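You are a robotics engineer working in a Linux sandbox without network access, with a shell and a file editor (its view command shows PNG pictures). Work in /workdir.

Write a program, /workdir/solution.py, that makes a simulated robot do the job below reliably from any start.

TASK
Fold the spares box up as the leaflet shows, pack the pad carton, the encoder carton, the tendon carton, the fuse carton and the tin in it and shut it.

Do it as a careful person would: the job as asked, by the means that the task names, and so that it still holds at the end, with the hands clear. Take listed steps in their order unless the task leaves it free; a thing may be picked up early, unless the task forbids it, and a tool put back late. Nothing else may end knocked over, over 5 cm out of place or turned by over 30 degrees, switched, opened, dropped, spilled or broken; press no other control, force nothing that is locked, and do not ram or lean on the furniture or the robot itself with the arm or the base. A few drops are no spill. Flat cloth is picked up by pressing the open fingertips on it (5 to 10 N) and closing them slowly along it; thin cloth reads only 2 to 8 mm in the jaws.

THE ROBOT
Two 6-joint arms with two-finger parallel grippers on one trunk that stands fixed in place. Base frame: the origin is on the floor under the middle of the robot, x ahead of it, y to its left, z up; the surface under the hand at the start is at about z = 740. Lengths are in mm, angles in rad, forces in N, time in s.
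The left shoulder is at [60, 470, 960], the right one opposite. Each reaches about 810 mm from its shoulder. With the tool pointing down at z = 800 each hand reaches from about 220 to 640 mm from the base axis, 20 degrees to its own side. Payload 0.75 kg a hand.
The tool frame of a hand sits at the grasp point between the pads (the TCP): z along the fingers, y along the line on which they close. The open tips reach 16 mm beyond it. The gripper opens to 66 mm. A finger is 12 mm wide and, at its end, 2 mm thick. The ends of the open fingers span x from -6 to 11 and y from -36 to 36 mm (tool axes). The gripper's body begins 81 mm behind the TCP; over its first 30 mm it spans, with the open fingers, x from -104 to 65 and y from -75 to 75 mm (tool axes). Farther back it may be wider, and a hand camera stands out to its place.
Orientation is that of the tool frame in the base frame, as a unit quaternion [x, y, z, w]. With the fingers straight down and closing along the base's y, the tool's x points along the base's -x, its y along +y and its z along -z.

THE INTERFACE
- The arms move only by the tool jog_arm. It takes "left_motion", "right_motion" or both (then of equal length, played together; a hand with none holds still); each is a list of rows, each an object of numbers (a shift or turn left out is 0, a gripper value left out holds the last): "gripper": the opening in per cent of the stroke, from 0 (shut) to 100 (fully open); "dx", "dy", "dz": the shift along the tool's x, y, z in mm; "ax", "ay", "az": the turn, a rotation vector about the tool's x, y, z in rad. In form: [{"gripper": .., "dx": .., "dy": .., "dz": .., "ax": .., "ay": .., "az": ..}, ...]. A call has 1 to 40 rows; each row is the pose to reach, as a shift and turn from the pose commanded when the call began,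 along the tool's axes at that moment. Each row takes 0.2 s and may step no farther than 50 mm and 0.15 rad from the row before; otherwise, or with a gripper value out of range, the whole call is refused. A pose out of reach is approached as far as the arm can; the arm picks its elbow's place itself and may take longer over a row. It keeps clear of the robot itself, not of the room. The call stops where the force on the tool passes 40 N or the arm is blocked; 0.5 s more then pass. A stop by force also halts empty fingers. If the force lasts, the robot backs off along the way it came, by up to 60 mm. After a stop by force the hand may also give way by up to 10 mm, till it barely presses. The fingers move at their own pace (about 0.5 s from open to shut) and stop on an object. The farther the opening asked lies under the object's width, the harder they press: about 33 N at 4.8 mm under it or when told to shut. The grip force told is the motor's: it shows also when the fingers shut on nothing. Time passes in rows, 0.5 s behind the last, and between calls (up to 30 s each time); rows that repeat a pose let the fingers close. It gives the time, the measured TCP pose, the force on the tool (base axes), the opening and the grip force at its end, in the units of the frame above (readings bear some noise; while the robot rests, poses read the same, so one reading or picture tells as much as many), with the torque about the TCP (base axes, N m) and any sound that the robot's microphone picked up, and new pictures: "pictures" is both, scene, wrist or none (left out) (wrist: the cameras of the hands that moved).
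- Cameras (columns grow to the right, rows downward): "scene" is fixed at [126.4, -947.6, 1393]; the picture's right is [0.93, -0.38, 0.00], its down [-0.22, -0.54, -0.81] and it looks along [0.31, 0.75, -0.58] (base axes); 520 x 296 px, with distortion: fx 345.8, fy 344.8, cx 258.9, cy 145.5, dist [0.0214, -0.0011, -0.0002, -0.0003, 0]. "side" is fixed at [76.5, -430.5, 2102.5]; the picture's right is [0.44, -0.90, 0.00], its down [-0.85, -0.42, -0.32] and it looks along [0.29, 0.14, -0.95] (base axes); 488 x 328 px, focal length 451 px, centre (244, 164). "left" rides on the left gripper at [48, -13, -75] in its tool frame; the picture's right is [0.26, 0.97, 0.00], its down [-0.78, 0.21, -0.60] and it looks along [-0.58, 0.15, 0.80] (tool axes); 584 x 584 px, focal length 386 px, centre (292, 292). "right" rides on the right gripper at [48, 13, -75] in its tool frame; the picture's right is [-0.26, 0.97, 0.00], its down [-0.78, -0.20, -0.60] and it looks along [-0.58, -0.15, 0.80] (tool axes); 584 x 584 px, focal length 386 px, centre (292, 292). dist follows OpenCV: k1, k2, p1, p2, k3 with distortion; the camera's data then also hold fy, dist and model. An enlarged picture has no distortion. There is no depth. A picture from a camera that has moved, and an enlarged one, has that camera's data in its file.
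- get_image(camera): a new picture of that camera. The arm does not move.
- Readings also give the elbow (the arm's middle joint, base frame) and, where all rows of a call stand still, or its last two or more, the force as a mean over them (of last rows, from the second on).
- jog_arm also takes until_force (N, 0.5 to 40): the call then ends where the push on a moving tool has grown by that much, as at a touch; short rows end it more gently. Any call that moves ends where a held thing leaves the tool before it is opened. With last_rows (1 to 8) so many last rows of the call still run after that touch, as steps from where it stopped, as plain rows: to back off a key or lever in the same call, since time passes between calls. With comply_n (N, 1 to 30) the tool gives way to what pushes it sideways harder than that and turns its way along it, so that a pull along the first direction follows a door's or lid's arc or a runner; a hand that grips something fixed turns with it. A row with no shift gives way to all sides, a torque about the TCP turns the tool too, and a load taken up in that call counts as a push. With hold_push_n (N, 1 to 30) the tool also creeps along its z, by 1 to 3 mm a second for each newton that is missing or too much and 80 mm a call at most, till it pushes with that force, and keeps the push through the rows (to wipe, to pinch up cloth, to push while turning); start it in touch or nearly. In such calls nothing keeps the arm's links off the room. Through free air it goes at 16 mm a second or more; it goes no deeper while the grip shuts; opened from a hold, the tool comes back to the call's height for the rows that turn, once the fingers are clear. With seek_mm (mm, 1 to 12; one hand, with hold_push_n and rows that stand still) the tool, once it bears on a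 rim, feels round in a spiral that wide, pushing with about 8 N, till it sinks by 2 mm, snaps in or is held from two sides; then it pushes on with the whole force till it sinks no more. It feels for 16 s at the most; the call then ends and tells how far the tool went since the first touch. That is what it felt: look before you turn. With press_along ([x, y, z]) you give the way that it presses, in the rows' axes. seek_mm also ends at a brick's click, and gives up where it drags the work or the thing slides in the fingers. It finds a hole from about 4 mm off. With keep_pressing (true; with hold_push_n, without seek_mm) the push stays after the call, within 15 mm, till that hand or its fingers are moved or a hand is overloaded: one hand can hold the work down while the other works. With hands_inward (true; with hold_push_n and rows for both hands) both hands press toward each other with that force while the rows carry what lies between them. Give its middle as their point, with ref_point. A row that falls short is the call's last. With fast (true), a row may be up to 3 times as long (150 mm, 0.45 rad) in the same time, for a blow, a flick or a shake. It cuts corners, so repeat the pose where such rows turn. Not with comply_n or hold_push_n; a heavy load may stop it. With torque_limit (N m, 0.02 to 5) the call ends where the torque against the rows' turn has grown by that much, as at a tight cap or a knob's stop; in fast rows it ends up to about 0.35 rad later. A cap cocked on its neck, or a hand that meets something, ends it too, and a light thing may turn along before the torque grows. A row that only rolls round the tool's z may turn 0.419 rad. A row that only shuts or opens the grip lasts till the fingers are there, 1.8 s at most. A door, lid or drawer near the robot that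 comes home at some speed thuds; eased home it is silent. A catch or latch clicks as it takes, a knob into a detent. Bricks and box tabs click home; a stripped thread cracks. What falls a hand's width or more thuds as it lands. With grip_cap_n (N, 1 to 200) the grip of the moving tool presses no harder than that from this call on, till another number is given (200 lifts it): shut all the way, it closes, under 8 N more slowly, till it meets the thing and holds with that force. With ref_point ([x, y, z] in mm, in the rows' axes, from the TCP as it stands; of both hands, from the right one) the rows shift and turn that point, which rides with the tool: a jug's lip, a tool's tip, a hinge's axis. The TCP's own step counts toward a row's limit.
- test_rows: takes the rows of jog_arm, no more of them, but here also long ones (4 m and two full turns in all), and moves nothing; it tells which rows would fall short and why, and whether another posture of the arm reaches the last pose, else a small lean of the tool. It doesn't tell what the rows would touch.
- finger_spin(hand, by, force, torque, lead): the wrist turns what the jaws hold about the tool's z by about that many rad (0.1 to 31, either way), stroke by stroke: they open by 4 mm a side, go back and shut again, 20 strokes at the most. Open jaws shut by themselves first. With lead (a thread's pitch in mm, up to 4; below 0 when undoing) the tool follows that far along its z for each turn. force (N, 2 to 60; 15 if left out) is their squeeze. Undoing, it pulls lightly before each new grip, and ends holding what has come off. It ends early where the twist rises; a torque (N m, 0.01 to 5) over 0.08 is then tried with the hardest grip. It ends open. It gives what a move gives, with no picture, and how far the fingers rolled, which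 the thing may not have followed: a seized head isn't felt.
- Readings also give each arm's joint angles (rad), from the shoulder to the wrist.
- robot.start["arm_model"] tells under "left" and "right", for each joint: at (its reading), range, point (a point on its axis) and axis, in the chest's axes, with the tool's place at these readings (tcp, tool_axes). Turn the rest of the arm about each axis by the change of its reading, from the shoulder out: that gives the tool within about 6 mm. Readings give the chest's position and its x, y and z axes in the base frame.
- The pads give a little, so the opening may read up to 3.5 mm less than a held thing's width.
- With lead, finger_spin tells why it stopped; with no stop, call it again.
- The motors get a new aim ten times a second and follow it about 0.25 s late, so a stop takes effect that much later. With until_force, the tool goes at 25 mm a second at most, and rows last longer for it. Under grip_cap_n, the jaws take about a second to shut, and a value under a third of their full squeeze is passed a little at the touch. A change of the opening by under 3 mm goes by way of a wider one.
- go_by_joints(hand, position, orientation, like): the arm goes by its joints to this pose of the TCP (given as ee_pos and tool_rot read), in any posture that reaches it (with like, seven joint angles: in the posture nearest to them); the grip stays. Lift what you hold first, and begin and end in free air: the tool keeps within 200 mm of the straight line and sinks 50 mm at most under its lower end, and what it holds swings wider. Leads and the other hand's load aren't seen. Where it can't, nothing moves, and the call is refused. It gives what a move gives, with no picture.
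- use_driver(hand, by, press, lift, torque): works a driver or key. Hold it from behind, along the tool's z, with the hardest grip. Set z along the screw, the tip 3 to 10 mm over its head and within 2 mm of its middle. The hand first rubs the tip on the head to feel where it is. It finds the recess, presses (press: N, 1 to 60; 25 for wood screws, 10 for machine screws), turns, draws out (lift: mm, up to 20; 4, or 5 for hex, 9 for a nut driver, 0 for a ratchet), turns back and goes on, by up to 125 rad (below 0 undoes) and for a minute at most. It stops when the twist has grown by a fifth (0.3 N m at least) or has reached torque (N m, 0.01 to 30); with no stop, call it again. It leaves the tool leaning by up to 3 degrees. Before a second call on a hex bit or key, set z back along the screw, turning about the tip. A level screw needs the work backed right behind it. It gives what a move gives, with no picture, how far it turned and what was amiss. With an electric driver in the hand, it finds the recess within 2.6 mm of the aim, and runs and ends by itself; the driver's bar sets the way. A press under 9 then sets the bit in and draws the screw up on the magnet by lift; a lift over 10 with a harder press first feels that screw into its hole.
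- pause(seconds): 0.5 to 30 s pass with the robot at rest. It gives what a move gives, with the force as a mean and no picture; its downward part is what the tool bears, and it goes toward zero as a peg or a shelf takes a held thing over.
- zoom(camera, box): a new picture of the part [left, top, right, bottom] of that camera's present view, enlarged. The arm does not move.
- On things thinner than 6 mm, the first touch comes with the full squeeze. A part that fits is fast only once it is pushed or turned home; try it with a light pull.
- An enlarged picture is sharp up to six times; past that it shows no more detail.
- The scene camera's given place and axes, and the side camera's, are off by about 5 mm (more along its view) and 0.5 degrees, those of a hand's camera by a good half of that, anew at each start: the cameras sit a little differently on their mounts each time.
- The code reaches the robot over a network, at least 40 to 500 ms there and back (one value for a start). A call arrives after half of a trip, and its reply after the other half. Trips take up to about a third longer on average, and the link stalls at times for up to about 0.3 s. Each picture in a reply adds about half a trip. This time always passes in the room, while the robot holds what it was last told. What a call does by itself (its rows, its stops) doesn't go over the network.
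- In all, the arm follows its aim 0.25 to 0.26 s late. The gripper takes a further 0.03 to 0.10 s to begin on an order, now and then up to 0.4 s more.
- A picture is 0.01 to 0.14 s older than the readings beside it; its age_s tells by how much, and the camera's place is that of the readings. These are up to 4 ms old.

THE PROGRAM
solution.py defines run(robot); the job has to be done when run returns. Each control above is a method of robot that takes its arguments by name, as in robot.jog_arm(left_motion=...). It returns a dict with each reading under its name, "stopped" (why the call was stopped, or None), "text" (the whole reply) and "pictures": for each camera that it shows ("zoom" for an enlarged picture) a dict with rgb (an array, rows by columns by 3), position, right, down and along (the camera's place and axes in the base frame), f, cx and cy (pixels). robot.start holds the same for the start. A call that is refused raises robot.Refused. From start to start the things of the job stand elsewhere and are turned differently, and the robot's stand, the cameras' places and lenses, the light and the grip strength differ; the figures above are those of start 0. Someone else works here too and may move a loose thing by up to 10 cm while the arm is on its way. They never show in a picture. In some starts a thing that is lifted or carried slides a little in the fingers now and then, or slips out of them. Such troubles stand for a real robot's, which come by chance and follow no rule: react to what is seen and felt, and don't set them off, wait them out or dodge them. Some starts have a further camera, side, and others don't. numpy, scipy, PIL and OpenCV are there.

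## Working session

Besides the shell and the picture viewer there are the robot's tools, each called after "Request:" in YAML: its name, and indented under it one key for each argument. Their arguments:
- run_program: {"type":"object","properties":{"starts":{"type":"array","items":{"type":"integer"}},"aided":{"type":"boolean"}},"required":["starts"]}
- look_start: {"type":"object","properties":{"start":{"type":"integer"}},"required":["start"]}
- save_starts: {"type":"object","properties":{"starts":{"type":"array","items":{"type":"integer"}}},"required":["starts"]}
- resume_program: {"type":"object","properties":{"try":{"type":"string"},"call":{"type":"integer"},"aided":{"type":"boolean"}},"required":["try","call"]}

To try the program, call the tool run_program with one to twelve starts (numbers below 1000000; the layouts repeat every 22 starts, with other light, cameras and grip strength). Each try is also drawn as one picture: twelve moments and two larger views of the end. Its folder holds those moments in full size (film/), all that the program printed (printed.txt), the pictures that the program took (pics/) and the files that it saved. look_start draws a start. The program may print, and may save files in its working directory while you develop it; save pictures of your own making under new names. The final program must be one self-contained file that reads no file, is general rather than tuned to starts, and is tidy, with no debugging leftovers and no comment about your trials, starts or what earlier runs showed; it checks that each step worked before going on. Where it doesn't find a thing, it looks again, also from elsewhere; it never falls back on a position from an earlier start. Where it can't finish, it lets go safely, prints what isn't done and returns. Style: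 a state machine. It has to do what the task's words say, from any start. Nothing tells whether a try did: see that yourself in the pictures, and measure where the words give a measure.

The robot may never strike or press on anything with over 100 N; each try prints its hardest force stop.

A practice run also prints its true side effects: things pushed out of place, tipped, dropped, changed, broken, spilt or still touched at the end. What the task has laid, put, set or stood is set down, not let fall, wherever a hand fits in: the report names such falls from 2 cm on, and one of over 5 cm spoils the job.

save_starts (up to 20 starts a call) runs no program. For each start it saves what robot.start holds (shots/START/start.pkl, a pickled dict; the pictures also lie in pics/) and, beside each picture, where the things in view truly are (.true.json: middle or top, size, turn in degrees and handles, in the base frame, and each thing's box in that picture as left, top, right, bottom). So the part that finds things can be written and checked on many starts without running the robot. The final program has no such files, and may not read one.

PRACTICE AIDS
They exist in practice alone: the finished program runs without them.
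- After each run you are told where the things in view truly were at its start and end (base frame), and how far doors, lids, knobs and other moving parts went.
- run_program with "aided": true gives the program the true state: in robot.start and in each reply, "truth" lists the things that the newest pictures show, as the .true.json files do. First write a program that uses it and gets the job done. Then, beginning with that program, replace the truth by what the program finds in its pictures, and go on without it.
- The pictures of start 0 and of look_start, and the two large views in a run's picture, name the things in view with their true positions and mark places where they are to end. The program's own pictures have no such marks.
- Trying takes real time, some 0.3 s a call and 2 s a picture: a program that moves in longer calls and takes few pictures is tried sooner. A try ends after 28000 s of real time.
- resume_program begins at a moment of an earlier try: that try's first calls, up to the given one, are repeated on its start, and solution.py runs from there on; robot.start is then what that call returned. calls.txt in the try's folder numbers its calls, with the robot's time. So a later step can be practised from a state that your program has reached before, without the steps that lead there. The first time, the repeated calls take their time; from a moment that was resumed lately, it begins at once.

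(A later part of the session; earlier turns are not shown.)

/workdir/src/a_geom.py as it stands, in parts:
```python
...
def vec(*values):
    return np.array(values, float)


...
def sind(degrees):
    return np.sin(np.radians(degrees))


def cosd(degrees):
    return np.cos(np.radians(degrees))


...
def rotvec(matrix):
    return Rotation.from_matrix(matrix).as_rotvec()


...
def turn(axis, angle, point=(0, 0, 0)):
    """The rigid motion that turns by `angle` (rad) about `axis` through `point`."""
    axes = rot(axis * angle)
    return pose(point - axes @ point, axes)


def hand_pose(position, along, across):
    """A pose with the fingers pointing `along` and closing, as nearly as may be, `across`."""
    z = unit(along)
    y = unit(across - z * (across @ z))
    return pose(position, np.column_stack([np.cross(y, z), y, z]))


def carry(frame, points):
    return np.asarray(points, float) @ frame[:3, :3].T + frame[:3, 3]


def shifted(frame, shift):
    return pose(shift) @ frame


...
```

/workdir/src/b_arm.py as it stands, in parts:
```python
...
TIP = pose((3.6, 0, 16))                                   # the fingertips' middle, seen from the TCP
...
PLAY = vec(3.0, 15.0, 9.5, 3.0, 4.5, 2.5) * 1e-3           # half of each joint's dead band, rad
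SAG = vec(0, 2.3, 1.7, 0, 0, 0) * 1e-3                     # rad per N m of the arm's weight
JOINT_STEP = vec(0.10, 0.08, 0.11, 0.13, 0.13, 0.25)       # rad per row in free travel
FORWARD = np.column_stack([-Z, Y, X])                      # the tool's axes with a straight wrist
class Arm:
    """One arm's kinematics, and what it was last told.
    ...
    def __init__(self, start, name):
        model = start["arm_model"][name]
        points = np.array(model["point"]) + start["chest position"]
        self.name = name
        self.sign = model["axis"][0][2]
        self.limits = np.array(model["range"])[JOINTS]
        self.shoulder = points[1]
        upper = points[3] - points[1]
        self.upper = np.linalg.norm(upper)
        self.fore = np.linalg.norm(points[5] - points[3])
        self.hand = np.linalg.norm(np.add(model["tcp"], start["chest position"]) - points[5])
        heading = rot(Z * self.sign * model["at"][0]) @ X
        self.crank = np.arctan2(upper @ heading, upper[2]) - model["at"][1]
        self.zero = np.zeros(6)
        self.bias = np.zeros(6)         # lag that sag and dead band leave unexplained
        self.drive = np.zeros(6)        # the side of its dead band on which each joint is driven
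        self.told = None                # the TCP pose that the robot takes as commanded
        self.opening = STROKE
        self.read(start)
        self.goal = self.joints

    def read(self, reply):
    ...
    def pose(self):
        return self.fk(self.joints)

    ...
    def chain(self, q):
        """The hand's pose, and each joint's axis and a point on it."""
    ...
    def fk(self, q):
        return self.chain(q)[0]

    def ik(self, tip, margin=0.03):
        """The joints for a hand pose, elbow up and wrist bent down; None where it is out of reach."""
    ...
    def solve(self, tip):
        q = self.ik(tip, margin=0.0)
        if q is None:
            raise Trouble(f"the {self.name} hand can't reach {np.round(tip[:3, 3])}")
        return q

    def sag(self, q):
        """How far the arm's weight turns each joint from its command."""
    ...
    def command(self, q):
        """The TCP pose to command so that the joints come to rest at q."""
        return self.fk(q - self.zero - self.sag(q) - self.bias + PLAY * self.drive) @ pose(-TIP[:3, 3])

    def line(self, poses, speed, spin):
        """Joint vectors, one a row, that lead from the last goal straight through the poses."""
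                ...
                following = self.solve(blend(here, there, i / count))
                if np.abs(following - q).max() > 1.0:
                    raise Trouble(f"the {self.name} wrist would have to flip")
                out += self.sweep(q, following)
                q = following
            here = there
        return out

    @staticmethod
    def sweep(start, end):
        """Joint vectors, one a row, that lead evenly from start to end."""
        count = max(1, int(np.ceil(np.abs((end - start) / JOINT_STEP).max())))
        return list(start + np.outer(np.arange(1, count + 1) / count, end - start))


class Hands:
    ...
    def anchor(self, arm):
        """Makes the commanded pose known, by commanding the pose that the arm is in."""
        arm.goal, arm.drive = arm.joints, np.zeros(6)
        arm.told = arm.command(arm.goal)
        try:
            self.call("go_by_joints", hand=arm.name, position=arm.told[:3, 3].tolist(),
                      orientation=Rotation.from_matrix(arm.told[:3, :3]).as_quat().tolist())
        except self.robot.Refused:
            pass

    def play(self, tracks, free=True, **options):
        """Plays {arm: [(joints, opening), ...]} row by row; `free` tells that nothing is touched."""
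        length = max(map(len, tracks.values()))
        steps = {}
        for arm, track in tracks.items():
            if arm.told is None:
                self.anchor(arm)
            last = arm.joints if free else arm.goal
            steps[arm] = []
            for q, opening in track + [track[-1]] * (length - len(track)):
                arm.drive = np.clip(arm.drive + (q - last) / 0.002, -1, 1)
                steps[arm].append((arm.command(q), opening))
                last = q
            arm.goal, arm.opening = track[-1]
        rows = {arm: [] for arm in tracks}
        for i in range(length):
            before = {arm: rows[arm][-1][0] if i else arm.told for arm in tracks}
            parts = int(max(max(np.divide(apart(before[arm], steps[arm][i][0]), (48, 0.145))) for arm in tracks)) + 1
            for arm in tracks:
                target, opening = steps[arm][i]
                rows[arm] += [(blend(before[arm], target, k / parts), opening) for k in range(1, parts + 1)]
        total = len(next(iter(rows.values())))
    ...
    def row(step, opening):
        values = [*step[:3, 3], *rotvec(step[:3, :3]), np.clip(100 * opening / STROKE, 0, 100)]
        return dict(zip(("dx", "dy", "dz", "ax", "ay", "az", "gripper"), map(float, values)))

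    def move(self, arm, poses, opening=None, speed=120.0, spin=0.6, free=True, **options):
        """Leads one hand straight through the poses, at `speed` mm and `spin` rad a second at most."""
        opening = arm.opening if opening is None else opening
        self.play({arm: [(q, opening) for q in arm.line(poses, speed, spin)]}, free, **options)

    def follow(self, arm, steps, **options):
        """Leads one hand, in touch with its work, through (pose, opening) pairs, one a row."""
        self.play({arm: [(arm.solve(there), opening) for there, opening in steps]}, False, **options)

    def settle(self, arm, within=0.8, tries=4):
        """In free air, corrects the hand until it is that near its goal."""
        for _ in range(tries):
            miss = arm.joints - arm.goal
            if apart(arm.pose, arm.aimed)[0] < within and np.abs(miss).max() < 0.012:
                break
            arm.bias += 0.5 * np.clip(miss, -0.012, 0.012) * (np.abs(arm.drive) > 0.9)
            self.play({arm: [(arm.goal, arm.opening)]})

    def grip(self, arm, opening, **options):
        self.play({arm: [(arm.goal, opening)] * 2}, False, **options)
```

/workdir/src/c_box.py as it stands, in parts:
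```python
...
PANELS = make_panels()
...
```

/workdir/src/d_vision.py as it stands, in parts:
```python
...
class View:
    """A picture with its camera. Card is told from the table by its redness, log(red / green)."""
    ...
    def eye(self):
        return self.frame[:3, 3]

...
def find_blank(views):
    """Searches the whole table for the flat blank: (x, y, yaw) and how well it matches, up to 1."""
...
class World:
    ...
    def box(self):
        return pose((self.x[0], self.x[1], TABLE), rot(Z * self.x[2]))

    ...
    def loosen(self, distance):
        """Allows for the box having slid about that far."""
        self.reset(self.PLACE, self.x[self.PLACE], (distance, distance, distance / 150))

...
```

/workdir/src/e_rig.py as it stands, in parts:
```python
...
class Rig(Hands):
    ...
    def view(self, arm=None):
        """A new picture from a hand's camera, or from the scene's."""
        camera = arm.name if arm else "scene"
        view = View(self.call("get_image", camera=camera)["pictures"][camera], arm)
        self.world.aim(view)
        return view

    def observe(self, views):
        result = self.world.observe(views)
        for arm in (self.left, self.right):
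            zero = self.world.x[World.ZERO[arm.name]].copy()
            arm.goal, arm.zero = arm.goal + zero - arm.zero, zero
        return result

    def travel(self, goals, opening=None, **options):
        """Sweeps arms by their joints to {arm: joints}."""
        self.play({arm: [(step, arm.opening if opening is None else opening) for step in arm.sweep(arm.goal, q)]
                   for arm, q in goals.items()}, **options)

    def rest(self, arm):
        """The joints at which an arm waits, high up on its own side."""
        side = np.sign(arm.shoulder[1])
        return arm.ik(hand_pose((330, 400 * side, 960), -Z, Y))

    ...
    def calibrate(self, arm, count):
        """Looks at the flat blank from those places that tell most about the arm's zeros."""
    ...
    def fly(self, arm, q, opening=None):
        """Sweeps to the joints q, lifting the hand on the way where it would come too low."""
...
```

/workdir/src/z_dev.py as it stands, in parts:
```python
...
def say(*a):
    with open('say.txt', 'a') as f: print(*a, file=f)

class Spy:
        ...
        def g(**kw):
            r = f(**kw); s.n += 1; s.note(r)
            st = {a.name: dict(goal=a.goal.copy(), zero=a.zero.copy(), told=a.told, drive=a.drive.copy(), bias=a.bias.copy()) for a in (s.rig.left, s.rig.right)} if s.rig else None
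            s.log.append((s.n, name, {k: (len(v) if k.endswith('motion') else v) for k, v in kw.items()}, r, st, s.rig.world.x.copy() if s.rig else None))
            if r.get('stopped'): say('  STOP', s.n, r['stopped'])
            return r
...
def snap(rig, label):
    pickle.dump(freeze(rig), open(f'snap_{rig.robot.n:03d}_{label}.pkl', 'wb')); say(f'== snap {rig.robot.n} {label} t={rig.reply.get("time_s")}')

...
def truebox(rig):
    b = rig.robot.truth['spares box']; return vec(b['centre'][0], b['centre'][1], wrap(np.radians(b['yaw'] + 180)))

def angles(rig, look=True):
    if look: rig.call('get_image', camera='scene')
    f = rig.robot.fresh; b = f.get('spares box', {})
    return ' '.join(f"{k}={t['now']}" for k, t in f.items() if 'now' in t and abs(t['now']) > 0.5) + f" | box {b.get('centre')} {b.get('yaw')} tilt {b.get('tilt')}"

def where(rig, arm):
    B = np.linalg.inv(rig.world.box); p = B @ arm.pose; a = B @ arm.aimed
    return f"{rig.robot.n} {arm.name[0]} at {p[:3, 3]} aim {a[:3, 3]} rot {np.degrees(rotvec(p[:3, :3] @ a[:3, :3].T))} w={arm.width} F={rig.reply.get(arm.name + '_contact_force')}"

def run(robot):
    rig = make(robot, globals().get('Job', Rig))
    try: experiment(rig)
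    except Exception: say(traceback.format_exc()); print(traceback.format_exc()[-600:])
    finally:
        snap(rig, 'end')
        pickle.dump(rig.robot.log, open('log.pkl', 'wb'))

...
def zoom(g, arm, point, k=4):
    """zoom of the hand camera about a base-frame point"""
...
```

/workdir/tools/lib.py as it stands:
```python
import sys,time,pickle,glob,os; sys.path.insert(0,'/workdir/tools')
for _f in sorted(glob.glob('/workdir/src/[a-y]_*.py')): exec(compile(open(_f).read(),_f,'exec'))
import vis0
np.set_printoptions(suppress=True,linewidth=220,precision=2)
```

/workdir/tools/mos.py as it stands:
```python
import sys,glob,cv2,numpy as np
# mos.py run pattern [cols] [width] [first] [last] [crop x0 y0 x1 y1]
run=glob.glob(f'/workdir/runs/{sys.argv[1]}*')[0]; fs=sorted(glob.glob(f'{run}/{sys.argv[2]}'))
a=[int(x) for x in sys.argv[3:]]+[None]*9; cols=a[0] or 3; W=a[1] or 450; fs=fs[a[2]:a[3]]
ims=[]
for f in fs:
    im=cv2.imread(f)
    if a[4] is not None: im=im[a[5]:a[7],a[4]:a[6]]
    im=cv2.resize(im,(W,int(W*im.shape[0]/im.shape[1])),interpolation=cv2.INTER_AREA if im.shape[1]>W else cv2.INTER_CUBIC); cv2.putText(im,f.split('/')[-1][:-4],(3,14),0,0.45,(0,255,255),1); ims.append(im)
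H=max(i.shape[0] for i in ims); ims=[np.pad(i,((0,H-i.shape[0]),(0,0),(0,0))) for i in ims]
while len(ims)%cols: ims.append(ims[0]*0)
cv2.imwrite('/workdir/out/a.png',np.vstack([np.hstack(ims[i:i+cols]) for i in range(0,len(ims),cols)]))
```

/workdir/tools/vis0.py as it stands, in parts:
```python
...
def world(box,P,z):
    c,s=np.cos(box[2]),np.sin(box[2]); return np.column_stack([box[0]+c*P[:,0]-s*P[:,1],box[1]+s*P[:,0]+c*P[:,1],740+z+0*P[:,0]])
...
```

```bash
cd /workdir && cat > tools/ffit.py <<'E'
exec(open('/workdir/tools/lib.py').read())
from scipy.optimize import least_squares
D=[]
for run in sorted(glob.glob('runs/01[4-9]*')+glob.glob('runs/020*')):
    s=int(run.split('start')[1]); st=pickle.load(open(f'shots/{s}/start.pkl','rb'))
    try: log=pickle.load(open(f'{run}/log.pkl','rb'))
    except: continue
    for h in ('left','right'):
        A=Arm(st,h)
        for n,name,kw,r,S,x in log:
            if name!='jog_arm' or h+'_motion' not in kw or r['stopped'] or 'out of reach' in r['text'] or S[h]['told'] is None: continue
            A.read(r); qc=A.ik(S[h]['told']@TIP,margin=-1)
            if qc is None: continue
            tip,ax,pt=A.chain(A.motors)
            J=np.vstack([np.cross(ax,(A.tcp[:3,3]-pt)/1000).T,ax.T])
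            D.append((J,qc-A.motors,A.sag(A.motors),np.r_[r[h+'_contact_force'],r[h+'_ft_torque']]))
print(len(D)); J,E,G,Wr=[np.array(a) for a in zip(*D)]
def model(p,kind):
    kp=p[:6]; tau=-(E+G*p[6])*kp
    if kind==0:  # ridge with a weight on torque
        S=np.diag([1,1,1,p[7],p[7],p[7]]); Wt=np.diag(np.r_[1,1,1,p[9],p[9],p[9]]); M=Wt@np.transpose(J,(0,2,1))@S
        return (S@np.linalg.solve(np.transpose(M,(0,2,1))@M+np.eye(6)*p[8]**2,np.transpose(M,(0,2,1))@Wt@tau[...,None]))[...,0]
for kind in (0,):
    f=lambda p:((model(p,kind)-Wr)*[1,1,1,10,10,10]).ravel()
    r=least_squares(f,[43,265,227,10,37,10,1,0.1,0.02,1],loss='soft_l1',f_scale=2); print(r.x.round(3),np.percentile(np.abs(r.fun.reshape(-1,6)),[50,90],axis=0), Wr.std(0))
E
python3 tools/ffit.py
```

```text
311
[ 95.98  38.11   5.12 114.14 116.02  70.92   1.99  -0.     0.    -0.23] [[ 6.78  3.85  2.76  1.27  1.37  0.51]
 [12.96 10.4  14.97  2.84  4.06  1.34]] [9.12 6.86 9.94 0.21 0.31 0.11]
```

```bash
cd /workdir && cat >> tools/ffit.py <<'E'
def reg(Xs,y):
    r=least_squares(lambda p:(Xs@p-y).ravel(),np.zeros(Xs.shape[-1]),loss='soft_l1',f_scale=np.std(y)/10); return r.x,np.percentile(np.abs(r.fun),[50,90]),y.std()
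tau=np.einsum('nij,ni->nj',J,Wr); tf=np.einsum('nij,ni->nj',J[:,:3],Wr[:,:3])
for k in range(6): print(k,*reg(np.c_[E,G[:,1:3]],tau[:,k]))
for lam in (0,0.02,0.05,0.1):
  P=np.linalg.solve(J[:,:3]@J[:,:3].transpose(0,2,1)+lam**2*np.eye(3),J[:,:3])
  print(lam,*reg(np.concatenate([P*E[:,None],(P*G[:,None])[...,1:3]],axis=2),Wr[:,:3]))
P=np.linalg.inv(J[:,:3,:3].transpose(0,2,1)); print(*reg(np.concatenate([P*E[:,None,:3],(P*G[:,None,:3])[...,1:3]],axis=2),Wr[:,:3]))
P=np.linalg.inv(J.transpose(0,2,1)); print(*reg(np.concatenate([P*E[:,None],(P*G[:,None])[...,1:3]],axis=2)[:,:3],Wr[:,:3]))
E
python3 tools/ffit.py
```

```text
311
[ 95.98  38.11   5.12 114.14 116.02  70.92   1.99  -0.     0.    -0.23] [[ 6.78  3.85  2.76  1.27  1.37  0.51]
 [12.96 10.4  14.97  2.84  4.06  1.34]] [9.12 6.86 9.94 0.21 0.31 0.11]
0 [-68.12  -0.33   1.61  10.67   3.62  17.03  10.8  -25.03] [0.22 0.91] 0.7254327355312452
1 [ -24.13 -121.57  -91.11  -16.32  115.67  -10.78  -99.65 -148.82] [0.75 2.28] 2.9310507016998537
2 [ -42.52   36.24 -230.44    6.58   -7.53    8.14   78.82 -465.61] [0.94 2.67] 2.817438055069217
3 [-16.53  -2.83  -4.38  -7.04  -5.71   2.61  -2.01  -5.97] [0.11 0.36] 0.24371560248386784
4 [ -15.27   78.26  -99.56   13.08  -30.9    11.66   92.47 -187.12] [0.53 1.88] 2.163480156614354
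5 [ 5.26 -0.15 -0.02 -7.59 -0.54 -8.02  2.83 -9.2 ] [0.04 0.1 ] 0.08672885140092502
0 [   -63.64   -180.29   -321.19    -80.13   -230.17 -49476.9    -176.73   -455.7 ] [2.18 6.86] 9.04783985869117
0.02 [   -63.86   -181.17   -323.55    -80.56   -232.09 -49991.94   -177.51   -459.34] [2.18 6.87] 9.04783985869117
0.05 [   -65.01   -185.79   -335.87    -82.83   -242.1  -52323.23   -181.56   -478.19] [2.19 6.82] 9.04783985869117
0.1 [   -69.18   -201.93   -378.65    -91.32   -277.52 -58602.32   -195.41   -541.74] [2.11 6.77] 9.04783985869117
[ -66.01 -187.09 -130.81 -187.16 -118.94] [2.68 7.39] 9.04783985869117
[ -56.4  -192.28  -78.2    -6.99  -54.58   12.47 -188.61  -90.56] [1.87 6.48] 9.04783985869117
```

```bash
cd /workdir && python3 - <<'E'
import pickle
l=pickle.load(open('/workdir/runs/020_start14/log.pkl','rb'))
for n,name,kw,r,S,x in l[86:]:
    t=r.get('truth'); print(n,name,r.get('right_grip_width'),r.get('right_grasp_force'),None if t is None else [(a['name'][11:],a['now']) for a in t if 'now' in a and abs(a['now'])>.3], len(t or []))
E
```

```text
87 jog_arm 57.6 0.0 [] 16
88 get_image None None [] 16
89 jog_arm 57.6 0.1 [] 16
90 jog_arm 57.6 0.1 [] 16
91 jog_arm 57.5 0.0 [] 16
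92 jog_arm 50.2 5.7 [('lid flap', 0.5)] 16
93 jog_arm 49.9 7.3 [('lid flap', 0.5)] 16
94 jog_arm 46.4 8.5 [('lid flap', 31.7)] 16
95 jog_arm 57.8 0.1 [('lid flap', 9.9)] 16
96 get_image None None [('lid flap', 9.9)] 16
97 jog_arm 57.8 0.1 [('lid flap', 9.9)] 16
98 get_image None None [('lid flap', 9.9)] 16
99 jog_arm 57.8 0.0 [('lid flap', 9.9)] 16
100 jog_arm 57.8 0.1 [('lid flap', 9.9)] 16
101 jog_arm 57.7 0.1 [('lid flap', 9.9)] 16
102 jog_arm 49.9 6.9 [('lid flap', 9.7), ('right lid wing', 0.7)] 16
103 jog_arm 50.0 8.8 [('lid flap', 9.7), ('right lid wing', 0.7)] 16
104 jog_arm 46.3 8.7 [('lid flap', 42.3), ('right lid wing', 0.7)] 16
105 jog_arm 57.7 0.1 [('lid flap', 16.6), ('right lid wing', 0.8)] 16
106 get_image None None [('lid flap', 16.6), ('right lid wing', 0.8)] 16
```

```bash
cd /workdir && python3 - <<'E'
import re
s=open('src/b_arm.py').read()
s=s.replace('''JOINT_STEP =''','''STIFFNESS = vec(55, 220, 130, 10, 50, 10)                  # N m per rad
JOINT_STEP =''')
s=s.replace('''        self.told = None                # the TCP''','''        self.effort = np.zeros(6)       # how far each joint is commanded beyond its goal, to push
        self.told = None                # the TCP''')
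s=s.replace('''        return self.fk(q - self.zero - self.sag(q) - self.bias + PLAY * self.drive) @ pose(-TIP[:3, 3])
''','''        drive = np.clip(self.drive + self.effort / PLAY * 6, -1, 1)
        return self.fk(q - self.zero - self.sag(q) - self.bias + PLAY * drive + self.effort) @ pose(-TIP[:3, 3])

    def pushing(self, q, force, point):
        """The effort with which the hand, at the joints q, exerts the force at the point."""
        _, axes, pivots = self.chain(q)
        return np.cross(axes, point - pivots) @ force * 1e-3 / STIFFNESS
''')
s=s.replace('''arm.goal, arm.drive = arm.joints, np.zeros(6)''','''arm.goal, arm.drive, arm.effort = arm.joints, np.zeros(6), np.zeros(6)''')
s=s.replace('''[(joints, opening), ...]}''','''[(joints, opening, effort), ...]}''')
s=s.replace('''for q, opening in track + [''','''for q, opening, arm.effort in track + [''')
s=s.replace('''arm.goal, arm.opening = track[-1]''','''arm.goal, arm.opening, _ = track[-1]''')
s=s.replace('''[(q, opening) for q in arm.line(poses, speed, spin)]''','''[(q, opening, np.zeros(6)) for q in arm.line(poses, speed, spin)]''')
s=s.replace('''        """Leads one hand, in touch with its work, through (pose, opening) pairs, one a row."""
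        self.play({arm: [(arm.solve(there), opening) for there, opening in steps]}, False, **options)
''','''        """Leads one hand, in touch with its work, through (pose, opening[, force, point]), one a row."""
        self.play({arm: arm.track(steps)}, False, **options)
''')
s=s.replace('''    @staticmethod
    def sweep(''','''    def track(self, steps):
        """Rows for (pose, opening) or (pose, opening, force, point at which the hand exerts it)."""
        rows = []
        for there, opening, *push in steps:
            q = self.solve(there)
            rows.append((q, opening, self.pushing(q, *push) if push else np.zeros(6)))
        return rows

    @staticmethod
    def sweep(''')
s=s.replace('''[(arm.goal, arm.opening)]''','''[(arm.goal, arm.opening, arm.effort)]''').replace('''[(arm.goal, opening)] * 2''','''[(arm.goal, opening, arm.effort)] * 2''')
open('src/b_arm.py','w').write(s)
s=open('src/e_rig.py').read()
s=s.replace('''arm.opening if opening is None else opening) for step''','''arm.opening if opening is None else opening, np.zeros(6)) for step''')
open('src/e_rig.py','w').write(s)
E
cat >> src/z_dev.py <<'E'

def tell(g, arm, tag=''):
    B = np.linalg.inv(g.world.box); p = B @ arm.pose; a = B @ arm.aimed; r = g.reply
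    say(f"{g.robot.n} {tag} at {p[:3, 3]} d {(p - a)[:3, 3]} r {np.degrees(rotvec(p[:3, :3] @ a[:3, :3].T))} w={arm.width} g={r.get(arm.name + '_grasp_force')} F={np.linalg.norm(r.get(arm.name + '_contact_force', 0)):.0f} |", angles(g, False))
E
cat > ex/lib1.py <<'E'

def begin(g):
    st=g.robot.start; L,R,w=g.left,g.right,g.world
    vs=[View(st['pictures']['scene']),View(st['pictures']['right'],R),View(st['pictures']['left'],L)]
    w.x[:3],sc=find_blank(vs)
    for v in vs: g.observe([v])
    g.travel({L:g.rest(L)}); g.calibrate(R,7); g.fly(R,g.rest(R)); g.calibrate(L,6); g.fly(L,g.rest(L))
    say((w.x[:3]-truebox(g))*[1,1,57],np.degrees(L.zero),np.degrees(R.zero)); snap(g,'cal')

def look(g,arm,tag=''):
    s=where(g,arm); v=g.view(arm); say(tag,s,'\n     ',angles(g,False)); return v

def crease(g,name,station):
    """frame on the table under the crease: y = way out, z up"""
    _,point,way,_=PANELS[name]; along=np.cross(way,Z)
    return g.world.box@pose(point*(1,1,0)+np.abs(along)*station,np.column_stack([along,way,Z]))

def hand(C,y,z,lean,roll,finger=0.0):
    """lean>0: body leans inward (-y); finger: the point given is this far inward of the middle"""
    h=hand_pose((0,y,z),vec(0,sind(lean),-cosd(lean)),Y)
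    return C@shifted(h,h[:3,1]*finger)@turn(Z,roll)

def pinch(g,arm,name,W,station,roll,tops=(30,45),a=6,F=10,cap=9,t0=-2):
    C=crease(g,name,station); op=min(66,W+a+4); w=g.world
    def S(t,o,cmd=None,f=F,z=0):
        T=hand(C,-a,2.5+z+2*max(0,sind(t)),t,roll,o/2)
        return (T,o if cmd is None else cmd,-Z*f,carry(C,(0,-a,2.5)))
    g.fly(arm,arm.solve(S(0,op,z=75)[0]),op); w.loosen(3); g.observe([g.view(arm)]); C=crease(g,name,station)
    g.move(arm,[S(t0,op,z=10)[0]]); g.settle(arm,1.3,2); tell(g,arm,'over')
    g.follow(arm,[S(t0,op,z=z,f=f) for z,f in ((6,0),(3,0),(0,0),(0,F/2),(0,F))]); tell(g,arm,'down')
    phi=0
    for top in tops:
        e=a+W*cosd(phi); 
        g.follow(arm,[S(t0,o,e-6) for o in (e+2,e,e)],grip_cap_n=cap); tell(g,arm,'shut'); e=arm.width
        g.follow(arm,[S(t,e,e-8) for t in (t0+0.7,t0+1.5,t0+3,t0+6,8)]); tell(g,arm,'8')
        for t in range(8,top,12):
            g.follow(arm,[S(k,arm.width,arm.width-10) for k in (t+4,t+8,t+12)]); tell(g,arm,str(t+12))
        t+=12
        g.follow(arm,[S(k,o) for k,o in zip(np.linspace(t,t0,10),np.interp(range(10),(0,3,9),(arm.width+3,op,op)))]); tell(g,arm,'back')
        phi=g.robot.fresh.get({('side',1):'left side',('side',-1):'right side'}[name],{}).get('now',0)
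    g.move(arm,[S(0,op,z=75)[0]],grip_cap_n=200); tell(g,arm,'up')
E
cat > ex/p8.py <<'E'
def experiment(g):
    L,R,w=g.left,g.right,g.world
    pinch(g,R,('side',-1),51.1,0,0,tops=(44,44,44)); snap(g,'a')
    pinch(g,R,('side',1),51.1,0,np.pi,tops=(44,44,44))
E
./b ex/p8.py 020_start14 38
```

```text
869 lines
```

Request:
resume_program:
  try: "020_start14"
  call: 38
  aided: true

```text
start 14: the program ran to its end; ended at 93 s after 11 calls; force stops 1, the hardest at 43 N; side effects: none; picture: runs/021_start14/film.png
truly, at the start (base frame, mm): spares box middle [352.0, -164.0, 741.0], turned -176.0 degrees; pad carton middle [352.0, 107.0, 749.0], turned 105.0 degrees; spares box inside top [352.0, -166.0, 743.0], turned -176.0 degrees; encoder carton middle [333.0, 206.0, 750.0], turned 29.0 degrees; tendon carton middle [562.0, 183.0, 749.0], turned -138.0 degrees; fuse carton middle [433.0, 133.0, 749.0], turned 119.0 degrees; tin middle [636.0, 120.0, 749.0], turned 178.0 degrees; spares box right side middle [245.0, -172.0, 741.0], turned to -0.0 degrees (shut 90.0, open 0.0); spares box front wall middle [343.0, -52.0, 741.0], turned to -0.0 degrees (shut 90.0, open 0.0); spares box right front ear middle [237.0, -60.0, 741.0], turned to -0.0 degrees (shut 90.0, open 0.0); spares box wall top middle [341.0, -23.0, 741.0], turned to -0.0 degrees (shut 90.0, open 0.0); spares box back wall middle [361.0, -276.0, 741.0], turned to -0.0 degrees (shut 90.0, open 0.0); spares box left side middle [459.0, -155.0, 741.0], turned to -0.0 degrees (shut 90.0, open 0.0); spares box inner wall middle [339.0, 5.0, 741.0], turned to -0.0 degrees (shut 90.0, open 0.0); spares box right back ear middle [254.0, -284.0, 741.0], turned to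 0.0 degrees (shut 90.0, open 0.0); spares box left front ear middle [450.0, -43.0, 741.0], turned to -0.0 degrees (shut 90.0, open 0.0)
truly, at the end (base frame, mm): spares box middle [397.0, -135.0, 741.0], turned 179.0 degrees; pad carton middle [352.0, 107.0, 749.0], turned 105.0 degrees; spares box inside top [397.0, -136.0, 743.0], turned 179.0 degrees; encoder carton middle [333.0, 206.0, 750.0], turned 29.0 degrees; tendon carton middle [562.0, 183.0, 749.0], turned -138.0 degrees; fuse carton middle [433.0, 133.0, 749.0], turned 119.0 degrees; tin middle [636.0, 120.0, 749.0], turned 178.0 degrees; spares box right side middle [289.0, -134.0, 742.0], turned to 0.4 degrees (shut 90.0, open 0.0); spares box right front ear middle [291.0, -21.0, 742.0], turned to 0.4 degrees (shut 90.0, open 0.0); spares box right back ear middle [289.0, -245.0, 742.0], turned to 0.2 degrees (shut 90.0, open 0.0); spares box front wall middle [398.0, -22.0, 742.0], turned to 0.4 degrees (shut 90.0, open 0.0); spares box back wall middle [396.0, -247.0, 742.0], turned to 0.0 degrees (shut 90.0, open 0.0); spares box wall top middle [398.0, 7.0, 742.0], turned to -0.0 degrees (shut 90.0, open 0.0); spares box inner wall middle [398.0, 35.0, 742.0], turned to -0.0 degrees (shut 90.0, open 0.0); spares box left side middle [504.0, -136.0, 742.0], turned to 0.2 degrees (shut 90.0, open 0.0); spares box left front ear middle [505.0, -23.0, 742.0], turned to 0.0 degrees (shut 90.0, open 0.0)
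truly, parts that move: spares box right side turns from 90 (shut) to 0 (open) degrees: -0 at the start, -0 to 0.4 on the way, 0.4 at the end; spares box front wall turns from 90 (shut) to 0 (open) degrees: -0 at the start, -0 to 0.4 on the way, 0.4 at the end; spares box right front ear turns from 90 (shut) to 0 (open) degrees: -0 at the start, -0 to 0.4 on the way, 0.4 at the end; spares box wall top turns from 90 (shut) to 0 (open) degrees: -0 at the start, -0 to -0 on the way, -0 at the end; spares box back wall turns from 90 (shut) to 0 (open) degrees: -0 at the start, -0 to 0.1 on the way, 0 at the end; spares box left side turns from 90 (shut) to 0 (open) degrees: -0 at the start, -0 to 0.2 on the way, 0.2 at the end; spares box inner wall turns from 90 (shut) to 0 (open) degrees: -0 at the start, -0 to -0 on the way, -0 at the end; spares box right back ear turns from 90 (shut) to 0 (open) degrees: 0 at the start, 0 to 0.2 on the way, 0.2 at the end
ck')
    ~~~~~~~~^^^^^^^^^^^^^^^^^^^^^^^^^^^^^^^^^^^^^^^^^^^^^^^^^^^^^^^^^^^^^^^^^^^^^^^^^^^^^^^^^^^^^^^^^^^^^^^^^^^^
  File "solution.py", line 311, in follow
    self.play({arm: arm.track(steps)}, False, **options)
    ~~~~~~~~~^^^^^^^^^^^^^^^^^^^^^^^^^^^^^^^^^^^^^^^^^^^
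  File "solution.py", line 297, in play
    raise Trouble(reply["stopped"] or next(l for l in reply["text"].split("\n") if "out of reach" in l))
<run_path>.Trouble: stopped in row 3 (right hand): the force on the tool passed its limit at 43 N (the readings are from after the stop); the commanded pose is now the measured one
```

```bash
cd /workdir && cat runs/021*/say.txt
```

```text
42 over at [-106.6    0.6   12. ] d [-0.7  0.6  0.6] r [ 0.2 -0.3  0.2] w=61.0 g=0.1 F=13 |  | box [398.0, -134.0, 741.0] 179.0 tilt 0
43 down at [-107.7   -1.3    2.1] d [-1.7 -1.3  0.7] r [ 0.2  0.3 -0.3] w=61.6 g=2.4 F=19 |  | box [399.0, -134.0, 741.0] 179.0 tilt 0
44 shut at [-106.1   -2.     1.9] d [-2.2 -2.   0.4] r [ 0.3  0.5 -0.4] w=55.4 g=8.8 F=16 |  | box [397.0, -135.0, 741.0] 179.0 tilt 0
45 8 at [-102.6   -2.4    6.1] d [ 0.2 -2.4 -0.5] r [ 0.1 -0.3  0.2] w=47.9 g=0.0 F=21 |  | box [396.0, -135.0, 741.0] 179.0 tilt 0
46 20 at [-98.6  -2.9   9.5] d [-0.7 -2.9 -1.9] r [-0.2 -1.2  0.8] w=40.0 g=0.0 F=21 |  | box [396.0, -135.0, 741.0] 179.0 tilt 0
47 32 at [-93.6  -4.3  10.8] d [-1.2 -4.3 -3.4] r [-0.9 -1.5  2.1] w=28.4 g=0.0 F=19 |  | box [394.0, -136.0, 741.0] 180.0 tilt 0
48 44 at [-89.3  -4.6  10.5] d [-3.7 -4.6 -3.3] r [-1.8 -2.   2.8] w=19.3 g=0.1 F=23 |  | box [393.0, -136.0, 741.0] 180.0 tilt 0
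  STOP 49 stopped in row 3 (right hand): the force on the tool passed its limit at 43 N (the readings are from after the stop); the commanded pose is now the measured one
Traceback (most recent call last):
  File "solution.py", line 794, in run
    try: experiment(rig)
         ~~~~~~~~~~^^^^^
  File "solution.py", line 866, in experiment
    pinch(g,R,('side',-1),51.1,0,0,tops=(44,44,44)); snap(g,'a')
    ~~~~~^^^^^^^^^^^^^^^^^^^^^^^^^^^^^^^^^^^^^^^^^^
  File "solution.py", line 861, in pinch
    g.follow(arm,[S(k,o) for k,o in zip(np.linspace(t,t0,10),np.interp(range(10),(0,3,9),(arm.width+3,op,op)))]); tell(g,arm,'back')
    ~~~~~~~~^^^^^^^^^^^^^^^^^^^^^^^^^^^^^^^^^^^^^^^^^^^^^^^^^^^^^^^^^^^^^^^^^^^^^^^^^^^^^^^^^^^^^^^^^^^^^^^^^^^^
  File "solution.py", line 311, in follow
    self.play({arm: arm.track(steps)}, False, **options)
    ~~~~~~~~~^^^^^^^^^^^^^^^^^^^^^^^^^^^^^^^^^^^^^^^^^^^
  File "solution.py", line 297, in play
    raise Trouble(reply["stopped"] or next(l for l in reply["text"].split("\n") if "out of reach" in l))
<run_path>.Trouble: stopped in row 3 (right hand): the force on the tool passed its limit at 43 N (the readings are from after the stop); the commanded pose is now the measured one

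== snap 49 end t=93.3
```

```bash
cd /workdir && cat > tools/rl.py <<'E'
import pickle,sys,glob,numpy as np
from scipy.spatial.transform import Rotation as R
run=glob.glob(f'/workdir/runs/{sys.argv[1]}*')[0]; h=sys.argv[2]; lo=int(sys.argv[3]) if len(sys.argv)>3 else 0; hi=int(sys.argv[4]) if len(sys.argv)>4 else 999
for n,name,kw,r,S,x in pickle.load(open(run+'/log.pkl','rb')):
    if not lo<=n<=hi or h+'_ee_pos' not in r: continue
    m=R.from_quat(r[h+'_tool_rot']).as_matrix(); t=r.get('truth') or []
    print(n,r['time_s'],{k[:8]:v for k,v in kw.items()},(np.array(r[h+'_ee_pos'])+16*m[:,2]).round(1),'tilt %.1f'%np.degrees(np.arcsin(m[2,1])),'w',r[h+'_grip_width'],'g',r[h+'_grasp_force'],r[h+'_contact_force'],[(a['name'][11:],a['now']) for a in t if 'now' in a and abs(a['now'])>.45],[a['centre'] for a in t if a['name']=='spares box'])
E
python3 tools/rl.py 014 right 38 62; python3 tools/rl.py 020_start19 right 40 62
```

```text
38 91.0 {'right_mo': 18} [ 341.8 -137.4  808. ] tilt -0.0 w 66.2 g 0.0 [-7.4, -9.1, 2.5] [] [[444.0, -112.0, 741.0]]
40 93.0 {'right_mo': 3} [ 340.7 -138.1  749.8] tilt -2.8 w 66.2 g 0.1 [1.8, 3.0, 3.6] [] [[444.0, -112.0, 741.0]]
41 94.0 {'right_mo': 1} [ 344.4 -136.6  748.5] tilt -3.3 w 66.2 g 0.0 [-7.2, -8.7, 4.8] [] [[444.0, -112.0, 741.0]]
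42 94.9 {'right_mo': 1} [ 345.4 -135.4  749.2] tilt -3.4 w 66.2 g 0.1 [0.6, 1.6, -7.6] [] [[444.0, -112.0, 741.0]]
43 95.8 {'right_mo': 1} [ 344.8 -136.3  751.4] tilt -3.3 w 66.2 g 0.1 [8.9, 10.3, -6.9] [] [[444.0, -112.0, 741.0]]
44 96.7 {'right_mo': 1} [ 344.4 -136.2  749.4] tilt -3.3 w 66.2 g 0.1 [1.5, 1.8, 3.8] [] [[444.0, -112.0, 741.0]]
45 98.3 {'right_mo': 4} [ 343.5 -137.5  741.4] tilt -3.1 w 66.2 g 0.2 [-9.9, -11.8, 26.5] [] [[444.0, -112.0, 741.0]]
47 99.7 {'right_mo': 1, 'grip_cap': 9} [ 343.3 -136.8  741.4] tilt -2.8 w 63.1 g 4.1 [-17.0, -19.0, 25.9] [] [[444.0, -112.0, 741.0]]
48 101.3 {'right_mo': 2} [ 343.8 -136.4  741.4] tilt -2.9 w 61.2 g 7.8 [-13.1, -14.4, 25.4] [] [[444.0, -112.0, 741.0]]
50 103.1 {'right_mo': 1} [ 348.5 -131.3  742. ] tilt -1.8 w 59.1 g 7.2 [-10.3, -9.9, 16.1] [('right side', 1.3)] [[449.0, -109.0, 741.0]]
52 104.5 {'right_mo': 1} [ 349.5 -130.7  742.8] tilt 0.0 w 59.2 g 7.2 [-11.0, -10.7, 16.1] [('right side', 3.5)] [[450.0, -109.0, 741.0]]
54 105.8 {'right_mo': 1} [ 349.4 -130.7  743.6] tilt 1.9 w 58.9 g 8.9 [-10.1, -8.2, 14.6] [('right side', 5.8)] [[450.0, -108.0, 741.0]]
56 107.2 {'right_mo': 1} [ 349.7 -130.6  745.7] tilt 5.0 w 58.8 g 7.7 [-10.2, -8.2, 13.1] [('right side', 9.5)] [[450.0, -108.0, 741.0]]
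58 108.7 {'right_mo': 2} [ 350.5 -130.4  748.4] tilt 10.8 w 58.1 g 7.1 [-12.0, -9.4, 15.5] [('right side', 16.3)] [[450.0, -108.0, 741.0]]
41 94.9 {'right_mo': 3} [ 307.2 -132.   748.5] tilt -2.7 w 65.9 g 0.0 [2.6, 2.4, 4.0] [] [[414.0, -123.0, 741.0]]
42 95.9 {'right_mo': 1} [ 309.5 -128.4  748.2] tilt -3.3 w 65.9 g 0.1 [-6.4, -8.8, 3.3] [] [[414.0, -123.0, 741.0]]
43 96.8 {'right_mo': 1} [ 309.6 -129.2  752.6] tilt -3.4 w 65.9 g 0.0 [6.3, 10.1, -7.3] [] [[414.0, -123.0, 741.0]]
44 98.3 {'right_mo': 4} [ 308.5 -130.8  741.5] tilt -3.2 w 65.9 g 0.0 [-9.3, -12.5, 28.1] [] [[414.0, -123.0, 741.0]]
45 99.7 {'right_mo': 3} [ 307.  -128.7  741.1] tilt -3.0 w 56.7 g 2.3 [-15.4, -18.1, 25.1] [] [[413.0, -120.0, 741.0]]
46 100.8 {'right_mo': 2, 'grip_cap': 8} [ 308.6 -127.3  741.2] tilt -3.2 w 56.0 g 6.5 [-12.3, -11.9, 23.5] [] [[414.0, -119.0, 741.0]]
47 105.9 {'right_mo': 21} [ 318.1 -127.9  748.8] tilt 23.2 w 26.8 g 0.1 [-7.7, -7.8, 5.7] [] [[411.0, -120.0, 741.0]]
48 107.8 {'right_mo': 6, 'grip_cap': 200} [ 307.5 -129.6  810.7] tilt -0.1 w 65.8 g 0.0 [7.9, 11.5, -3.7] [('right back ear', 0.5)] [[429.0, -116.0, 741.0]]
50 109.6 {'right_mo': 2} [ 329.3 -134.8  813.9] tilt -0.3 w 65.8 g 0.0 [-6.7, -9.1, 1.2] [('right back ear', 0.5)] [[429.0, -116.0, 741.0]]
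52 111.5 {'right_mo': 3} [ 327.3 -130.6  749.3] tilt -3.3 w 65.8 g 0.1 [2.6, 2.7, 4.0] [('right back ear', 0.5)] [[429.0, -116.0, 741.0]]
53 112.5 {'right_mo': 1} [ 329.  -132.2  750.1] tilt -3.2 w 65.8 g 0.0 [9.2, 10.3, -6.8] [('right back ear', 0.5)] [[429.0, -116.0, 741.0]]
54 114.0 {'right_mo': 4} [ 328.9 -133.7  741.7] tilt -3.4 w 66.0 g 0.8 [-5.0, -6.8, 25.3] [('right back ear', 0.5)] [[429.0, -116.0, 741.0]]
55 115.2 {'right_mo': 3} [ 326.6 -132.6  741.5] tilt -3.1 w 58.6 g 0.1 [1.7, 1.3, -2.0] [('right back ear', 0.5)] [[429.0, -114.0, 741.0]]
56 116.1 {'hand': 'right', 'position': [329.83041280636166, -129.39859037764634, 766.984916217229], 'orientat': [0.7786677520467573, -0.6263002709892165, 0.015686536621333288, -0.034328341790877785]} [ 326.8 -132.8  741.7] tilt -3.1 w 58.2 g 0.2 [1.6, 2.1, -2.0] [('right back ear', 0.5)] [[429.0, -115.0, 741.0]]
57 117.4 {'right_mo': 3, 'grip_cap': 200} [ 327.2 -133.1  812.4] tilt -3.4 w 65.7 g 0.2 [-1.2, -0.3, -8.6] [('right back ear', 0.5)] [[430.0, -114.0, 742.0]]
58 118.8 {'right_mo': 3, 'grip_cap': 200} [ 327.  -134.3  883.3] tilt -3.5 w 65.7 g 0.0 [-0.1, 0.5, -7.2] [('right back ear', 0.5)] [[430.0, -114.0, 742.0]]
59 120.1 {'right_mo': 3, 'grip_cap': 200} [ 327.  -135.1  955.4] tilt -3.6 w 65.7 g 0.0 [-0.2, 1.2, -7.6] [('right back ear', 0.5)] [[430.0, -114.0, 742.0]]
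60 122.5 {'right_mo': 8} [ 383.8 -363.   811.5] tilt -0.0 w 59.1 g 0.0 [6.9, 2.3, 0.7] [('right back ear', 0.5), ('left back ear', 0.5)] [[430.0, -114.0, 742.0]]
62 124.5 {'right_mo': 3} [ 382.3 -359.6  747.8] tilt -3.1 w 59.1 g 0.1 [4.0, 0.3, 3.7] [('right back ear', 0.5), ('left back ear', 0.5)] [[430.0, -114.0, 742.0]]
```

```bash
cd /workdir && cat > ex/p8.py <<'E'
def test(g,arm,name,W,station,roll,a=6,F=10,cap=9,t0=-2):
    C=crease(g,name,station); op=min(66,W+a+4); w=g.world
    def S(t,o,cmd=None,f=F,z=0):
        T=hand(C,-a,2.5+z+2*max(0,sind(t)),t,roll,o/2)
        return (T,o if cmd is None else cmd,-Z*f,carry(C,(0,-a,2.5)))
    def zz(): zoom(g,arm,carry(C,(0,W,2)),6)
    g.fly(arm,arm.solve(S(0,op,z=75)[0]),op); w.loosen(3); g.observe([g.view(arm)]); C=crease(g,name,station)
    g.move(arm,[S(t0,op,z=10)[0]]); g.settle(arm,1.3,2); tell(g,arm,'over')
    g.follow(arm,[S(t0,op,z=z,f=f) for z,f in ((6,0),(3,0),(0,0),(0,F/2),(0,F))]); tell(g,arm,'down'); zz()
    e=a+W
    g.follow(arm,[S(t0,o,e-9) for o in (e+2,e,e)],grip_cap_n=cap); tell(g,arm,'shut'); zz()
    g.follow(arm,[S(t0,e,e-9)]*3); tell(g,arm,'wait'); 
    for t in (t0+0.5,t0+1,t0+1.5,t0+2,t0+3,t0+5,8,14,20,26,32,38,44):
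        g.follow(arm,[S(t,e,e-9)]); tell(g,arm,str(t))
        if t in (t0+1,t0+2,t0+5,20,32): zz()
        if g.reply[arm.name+'_grasp_force']<2: break
    zz()
def experiment(g):
    L,R,w=g.left,g.right,g.world
    test(g,R,('side',-1),51.1,0,0)
E
./b ex/p8.py 020_start14 38
```

```text
885 lines
```

Request:
resume_program:
  try: "020_start14"
  call: 38
  aided: true

```text
start 14: the program ran to its end; ended at 89 s after 12 calls; force stops 0; side effects: spares box is still touched; spares box right side is still touched; picture: runs/022_start14/film.png
truly, at the start (base frame, mm): spares box middle [352.0, -164.0, 741.0], turned -176.0 degrees; pad carton middle [352.0, 107.0, 749.0], turned 105.0 degrees; spares box inside top [352.0, -166.0, 743.0], turned -176.0 degrees; encoder carton middle [333.0, 206.0, 750.0], turned 29.0 degrees; tendon carton middle [562.0, 183.0, 749.0], turned -138.0 degrees; fuse carton middle [433.0, 133.0, 749.0], turned 119.0 degrees; tin middle [636.0, 120.0, 749.0], turned 178.0 degrees; spares box right side middle [245.0, -172.0, 741.0], turned to -0.0 degrees (shut 90.0, open 0.0); spares box front wall middle [343.0, -52.0, 741.0], turned to -0.0 degrees (shut 90.0, open 0.0); spares box right front ear middle [237.0, -60.0, 741.0], turned to -0.0 degrees (shut 90.0, open 0.0); spares box wall top middle [341.0, -23.0, 741.0], turned to -0.0 degrees (shut 90.0, open 0.0); spares box back wall middle [361.0, -276.0, 741.0], turned to -0.0 degrees (shut 90.0, open 0.0); spares box left side middle [459.0, -155.0, 741.0], turned to -0.0 degrees (shut 90.0, open 0.0); spares box inner wall middle [339.0, 5.0, 741.0], turned to -0.0 degrees (shut 90.0, open 0.0); spares box right back ear middle [254.0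, -284.0, 741.0], turned to 0.0 degrees (shut 90.0, open 0.0); spares box left front ear middle [450.0, -43.0, 741.0], turned to -0.0 degrees (shut 90.0, open 0.0)
truly, at the end (base frame, mm): spares box middle [397.0, -135.0, 741.0], turned 179.0 degrees; pad carton middle [352.0, 107.0, 749.0], turned 105.0 degrees; spares box inside top [397.0, -136.0, 743.0], turned 179.0 degrees; encoder carton middle [333.0, 206.0, 750.0], turned 29.0 degrees; tendon carton middle [562.0, 183.0, 749.0], turned -138.0 degrees; fuse carton middle [433.0, 133.0, 749.0], turned 119.0 degrees; tin middle [636.0, 120.0, 749.0], turned 178.0 degrees; spares box right side middle [290.0, -133.0, 742.0], turned to 0.2 degrees (shut 90.0, open 0.0); spares box right front ear middle [291.0, -21.0, 742.0], turned to 0.1 degrees (shut 90.0, open 0.0); spares box right back ear middle [289.0, -245.0, 742.0], turned to 0.2 degrees (shut 90.0, open 0.0); spares box front wall middle [398.0, -22.0, 742.0], turned to 0.0 degrees (shut 90.0, open 0.0); spares box back wall middle [396.0, -247.0, 741.0], turned to 0.1 degrees (shut 90.0, open 0.0); spares box wall top middle [399.0, 6.0, 742.0], turned to 0.0 degrees (shut 90.0, open 0.0); spares box inner wall middle [399.0, 35.0, 742.0], turned to 0.0 degrees (shut 90.0, open 0.0); spares box left side middle [504.0, -136.0, 742.0], turned to 0.2 degrees (shut 90.0, open 0.0); spares box right lid wing middle [297.0, -356.0, 742.0], turned to 0.0 degrees (shut 90.0, open 0.0)
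truly, parts that move: spares box right side turns from 90 (shut) to 0 (open) degrees: -0 at the start, -0 to 0.2 on the way, 0.2 at the end; spares box front wall turns from 90 (shut) to 0 (open) degrees: -0 at the start, -0 to -0 on the way, 0 at the end; spares box right front ear turns from 90 (shut) to 0 (open) degrees: -0 at the start, -0 to 0.1 on the way, 0.1 at the end; spares box wall top turns from 90 (shut) to 0 (open) degrees: -0 at the start, -0 to -0 on the way, 0 at the end; spares box back wall turns from 90 (shut) to 0 (open) degrees: -0 at the start, -0 to 0.1 on the way, 0.1 at the end; spares box left side turns from 90 (shut) to 0 (open) degrees: -0 at the start, -0 to 0.2 on the way, 0.2 at the end; spares box inner wall turns from 90 (shut) to 0 (open) degrees: -0 at the start, -0 to -0 on the way, 0 at the end; spares box right back ear turns from 90 (shut) to 0 (open) degrees: 0 at the start, 0 to 0.2 on the way, 0.2 at the end
Traceback (most recent call last):
  File "solution.py", line 794, in run
    try: experiment(rig)
         ~~~~~~~~~~^^^^^
  File "solution.py", line 883, in experiment
    test(g,R,('side',-1),51.1,0,0)
    ~~~~^^^^^^^^^^^^^^^^^^^^^^^^^^
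  File "solution.py", line 879, in test
    if g.reply[arm.name+'_grasp_force']<2: break
       ~~~~~~~^^^^^^^^^^^^^^^^^^^^^^^^^
KeyError: 'right_grasp_force'
```

```bash
cd /workdir && cat runs/022*/say.txt; python3 tools/mos.py 022 'pics/*zoom.png' 4 350
```

```text
42 over at [-105.5    0.5   11.5] d [0.4 0.5 0. ] r [ 0.3 -0.2 -0.2] w=60.8 g=0.1 F=13 |  | box [398.0, -134.0, 741.0] 179.0 tilt 0
43 down at [-106.8   -1.7    1.7] d [-0.9 -1.7  0.2] r [ 0.1  0.4 -0.5] w=61.6 g=2.7 F=20 |  | box [399.0, -134.0, 741.0] 179.0 tilt 0
45 shut at [-105.5   -2.3    2. ] d [-1.6 -2.3  0.5] r [ 0.2  0.5 -0.5] w=56.3 g=5.9 F=16 |  | box [397.0, -135.0, 741.0] 179.0 tilt 0
47 wait at [-105.6   -2.4    2. ] d [-1.6 -2.4  0.5] r [ 0.2  0.6 -0.5] w=56.3 g=5.9 F=17 |  | box [397.0, -135.0, 741.0] 179.0 tilt 0
48 -1.5 at [-105.5   -2.4    2.3] d [-1.6 -2.4  0.6] r [ 0.4  0.6 -0.4] w=56.2 g=6.0 F=19 |  | box [397.0, -135.0, 741.0] 179.0 tilt 0
49 -1 at [-105.6   -2.5    2.4] d [-1.7 -2.5  0.4] r [ 0.3  0.3 -0.4] w=56.2 g=6.0 F=18 |  | box [397.0, -135.0, 741.0] 179.0 tilt 0
Traceback (most recent call last):
  File "solution.py", line 794, in run
    try: experiment(rig)
         ~~~~~~~~~~^^^^^
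  File "solution.py", line 883, in experiment
    test(g,R,('side',-1),51.1,0,0)
    ~~~~^^^^^^^^^^^^^^^^^^^^^^^^^^
  File "solution.py", line 879, in test
    if g.reply[arm.name+'_grasp_force']<2: break
       ~~~~~~~^^^^^^^^^^^^^^^^^^^^^^^^^
KeyError: 'right_grasp_force'

== snap 50 end t=None
```

View /workdir/out/a.png

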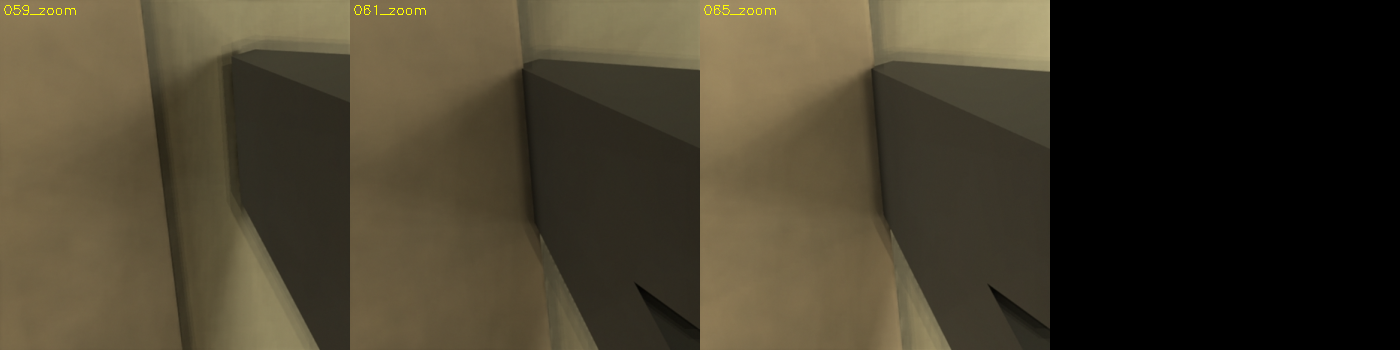

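```bash
cd /workdir && sed -i "s/        if t in (t0+1,t0+2,t0+5,20,32): zz()/        gf=g.reply[arm.name+'_grasp_force']\n        if t in (t0+2,t0+3,t0+5,8,20,32): zz()/; s/if g.reply\[arm.name+'_grasp_force'\]<2/if gf<2/" ex/p8.py && sed -i "s/except Exception: say(traceback.format_exc()); print(traceback.format_exc()\[-600:\])/except Exception: say('\\\\n'.join(l for l in traceback.format_exc().split('\\\\n') if '~~' not in l and '^^' not in l)[-700:])/" src/z_dev.py && ./b ex/p8.py 020_start14 38
```

```text
886 lines
```

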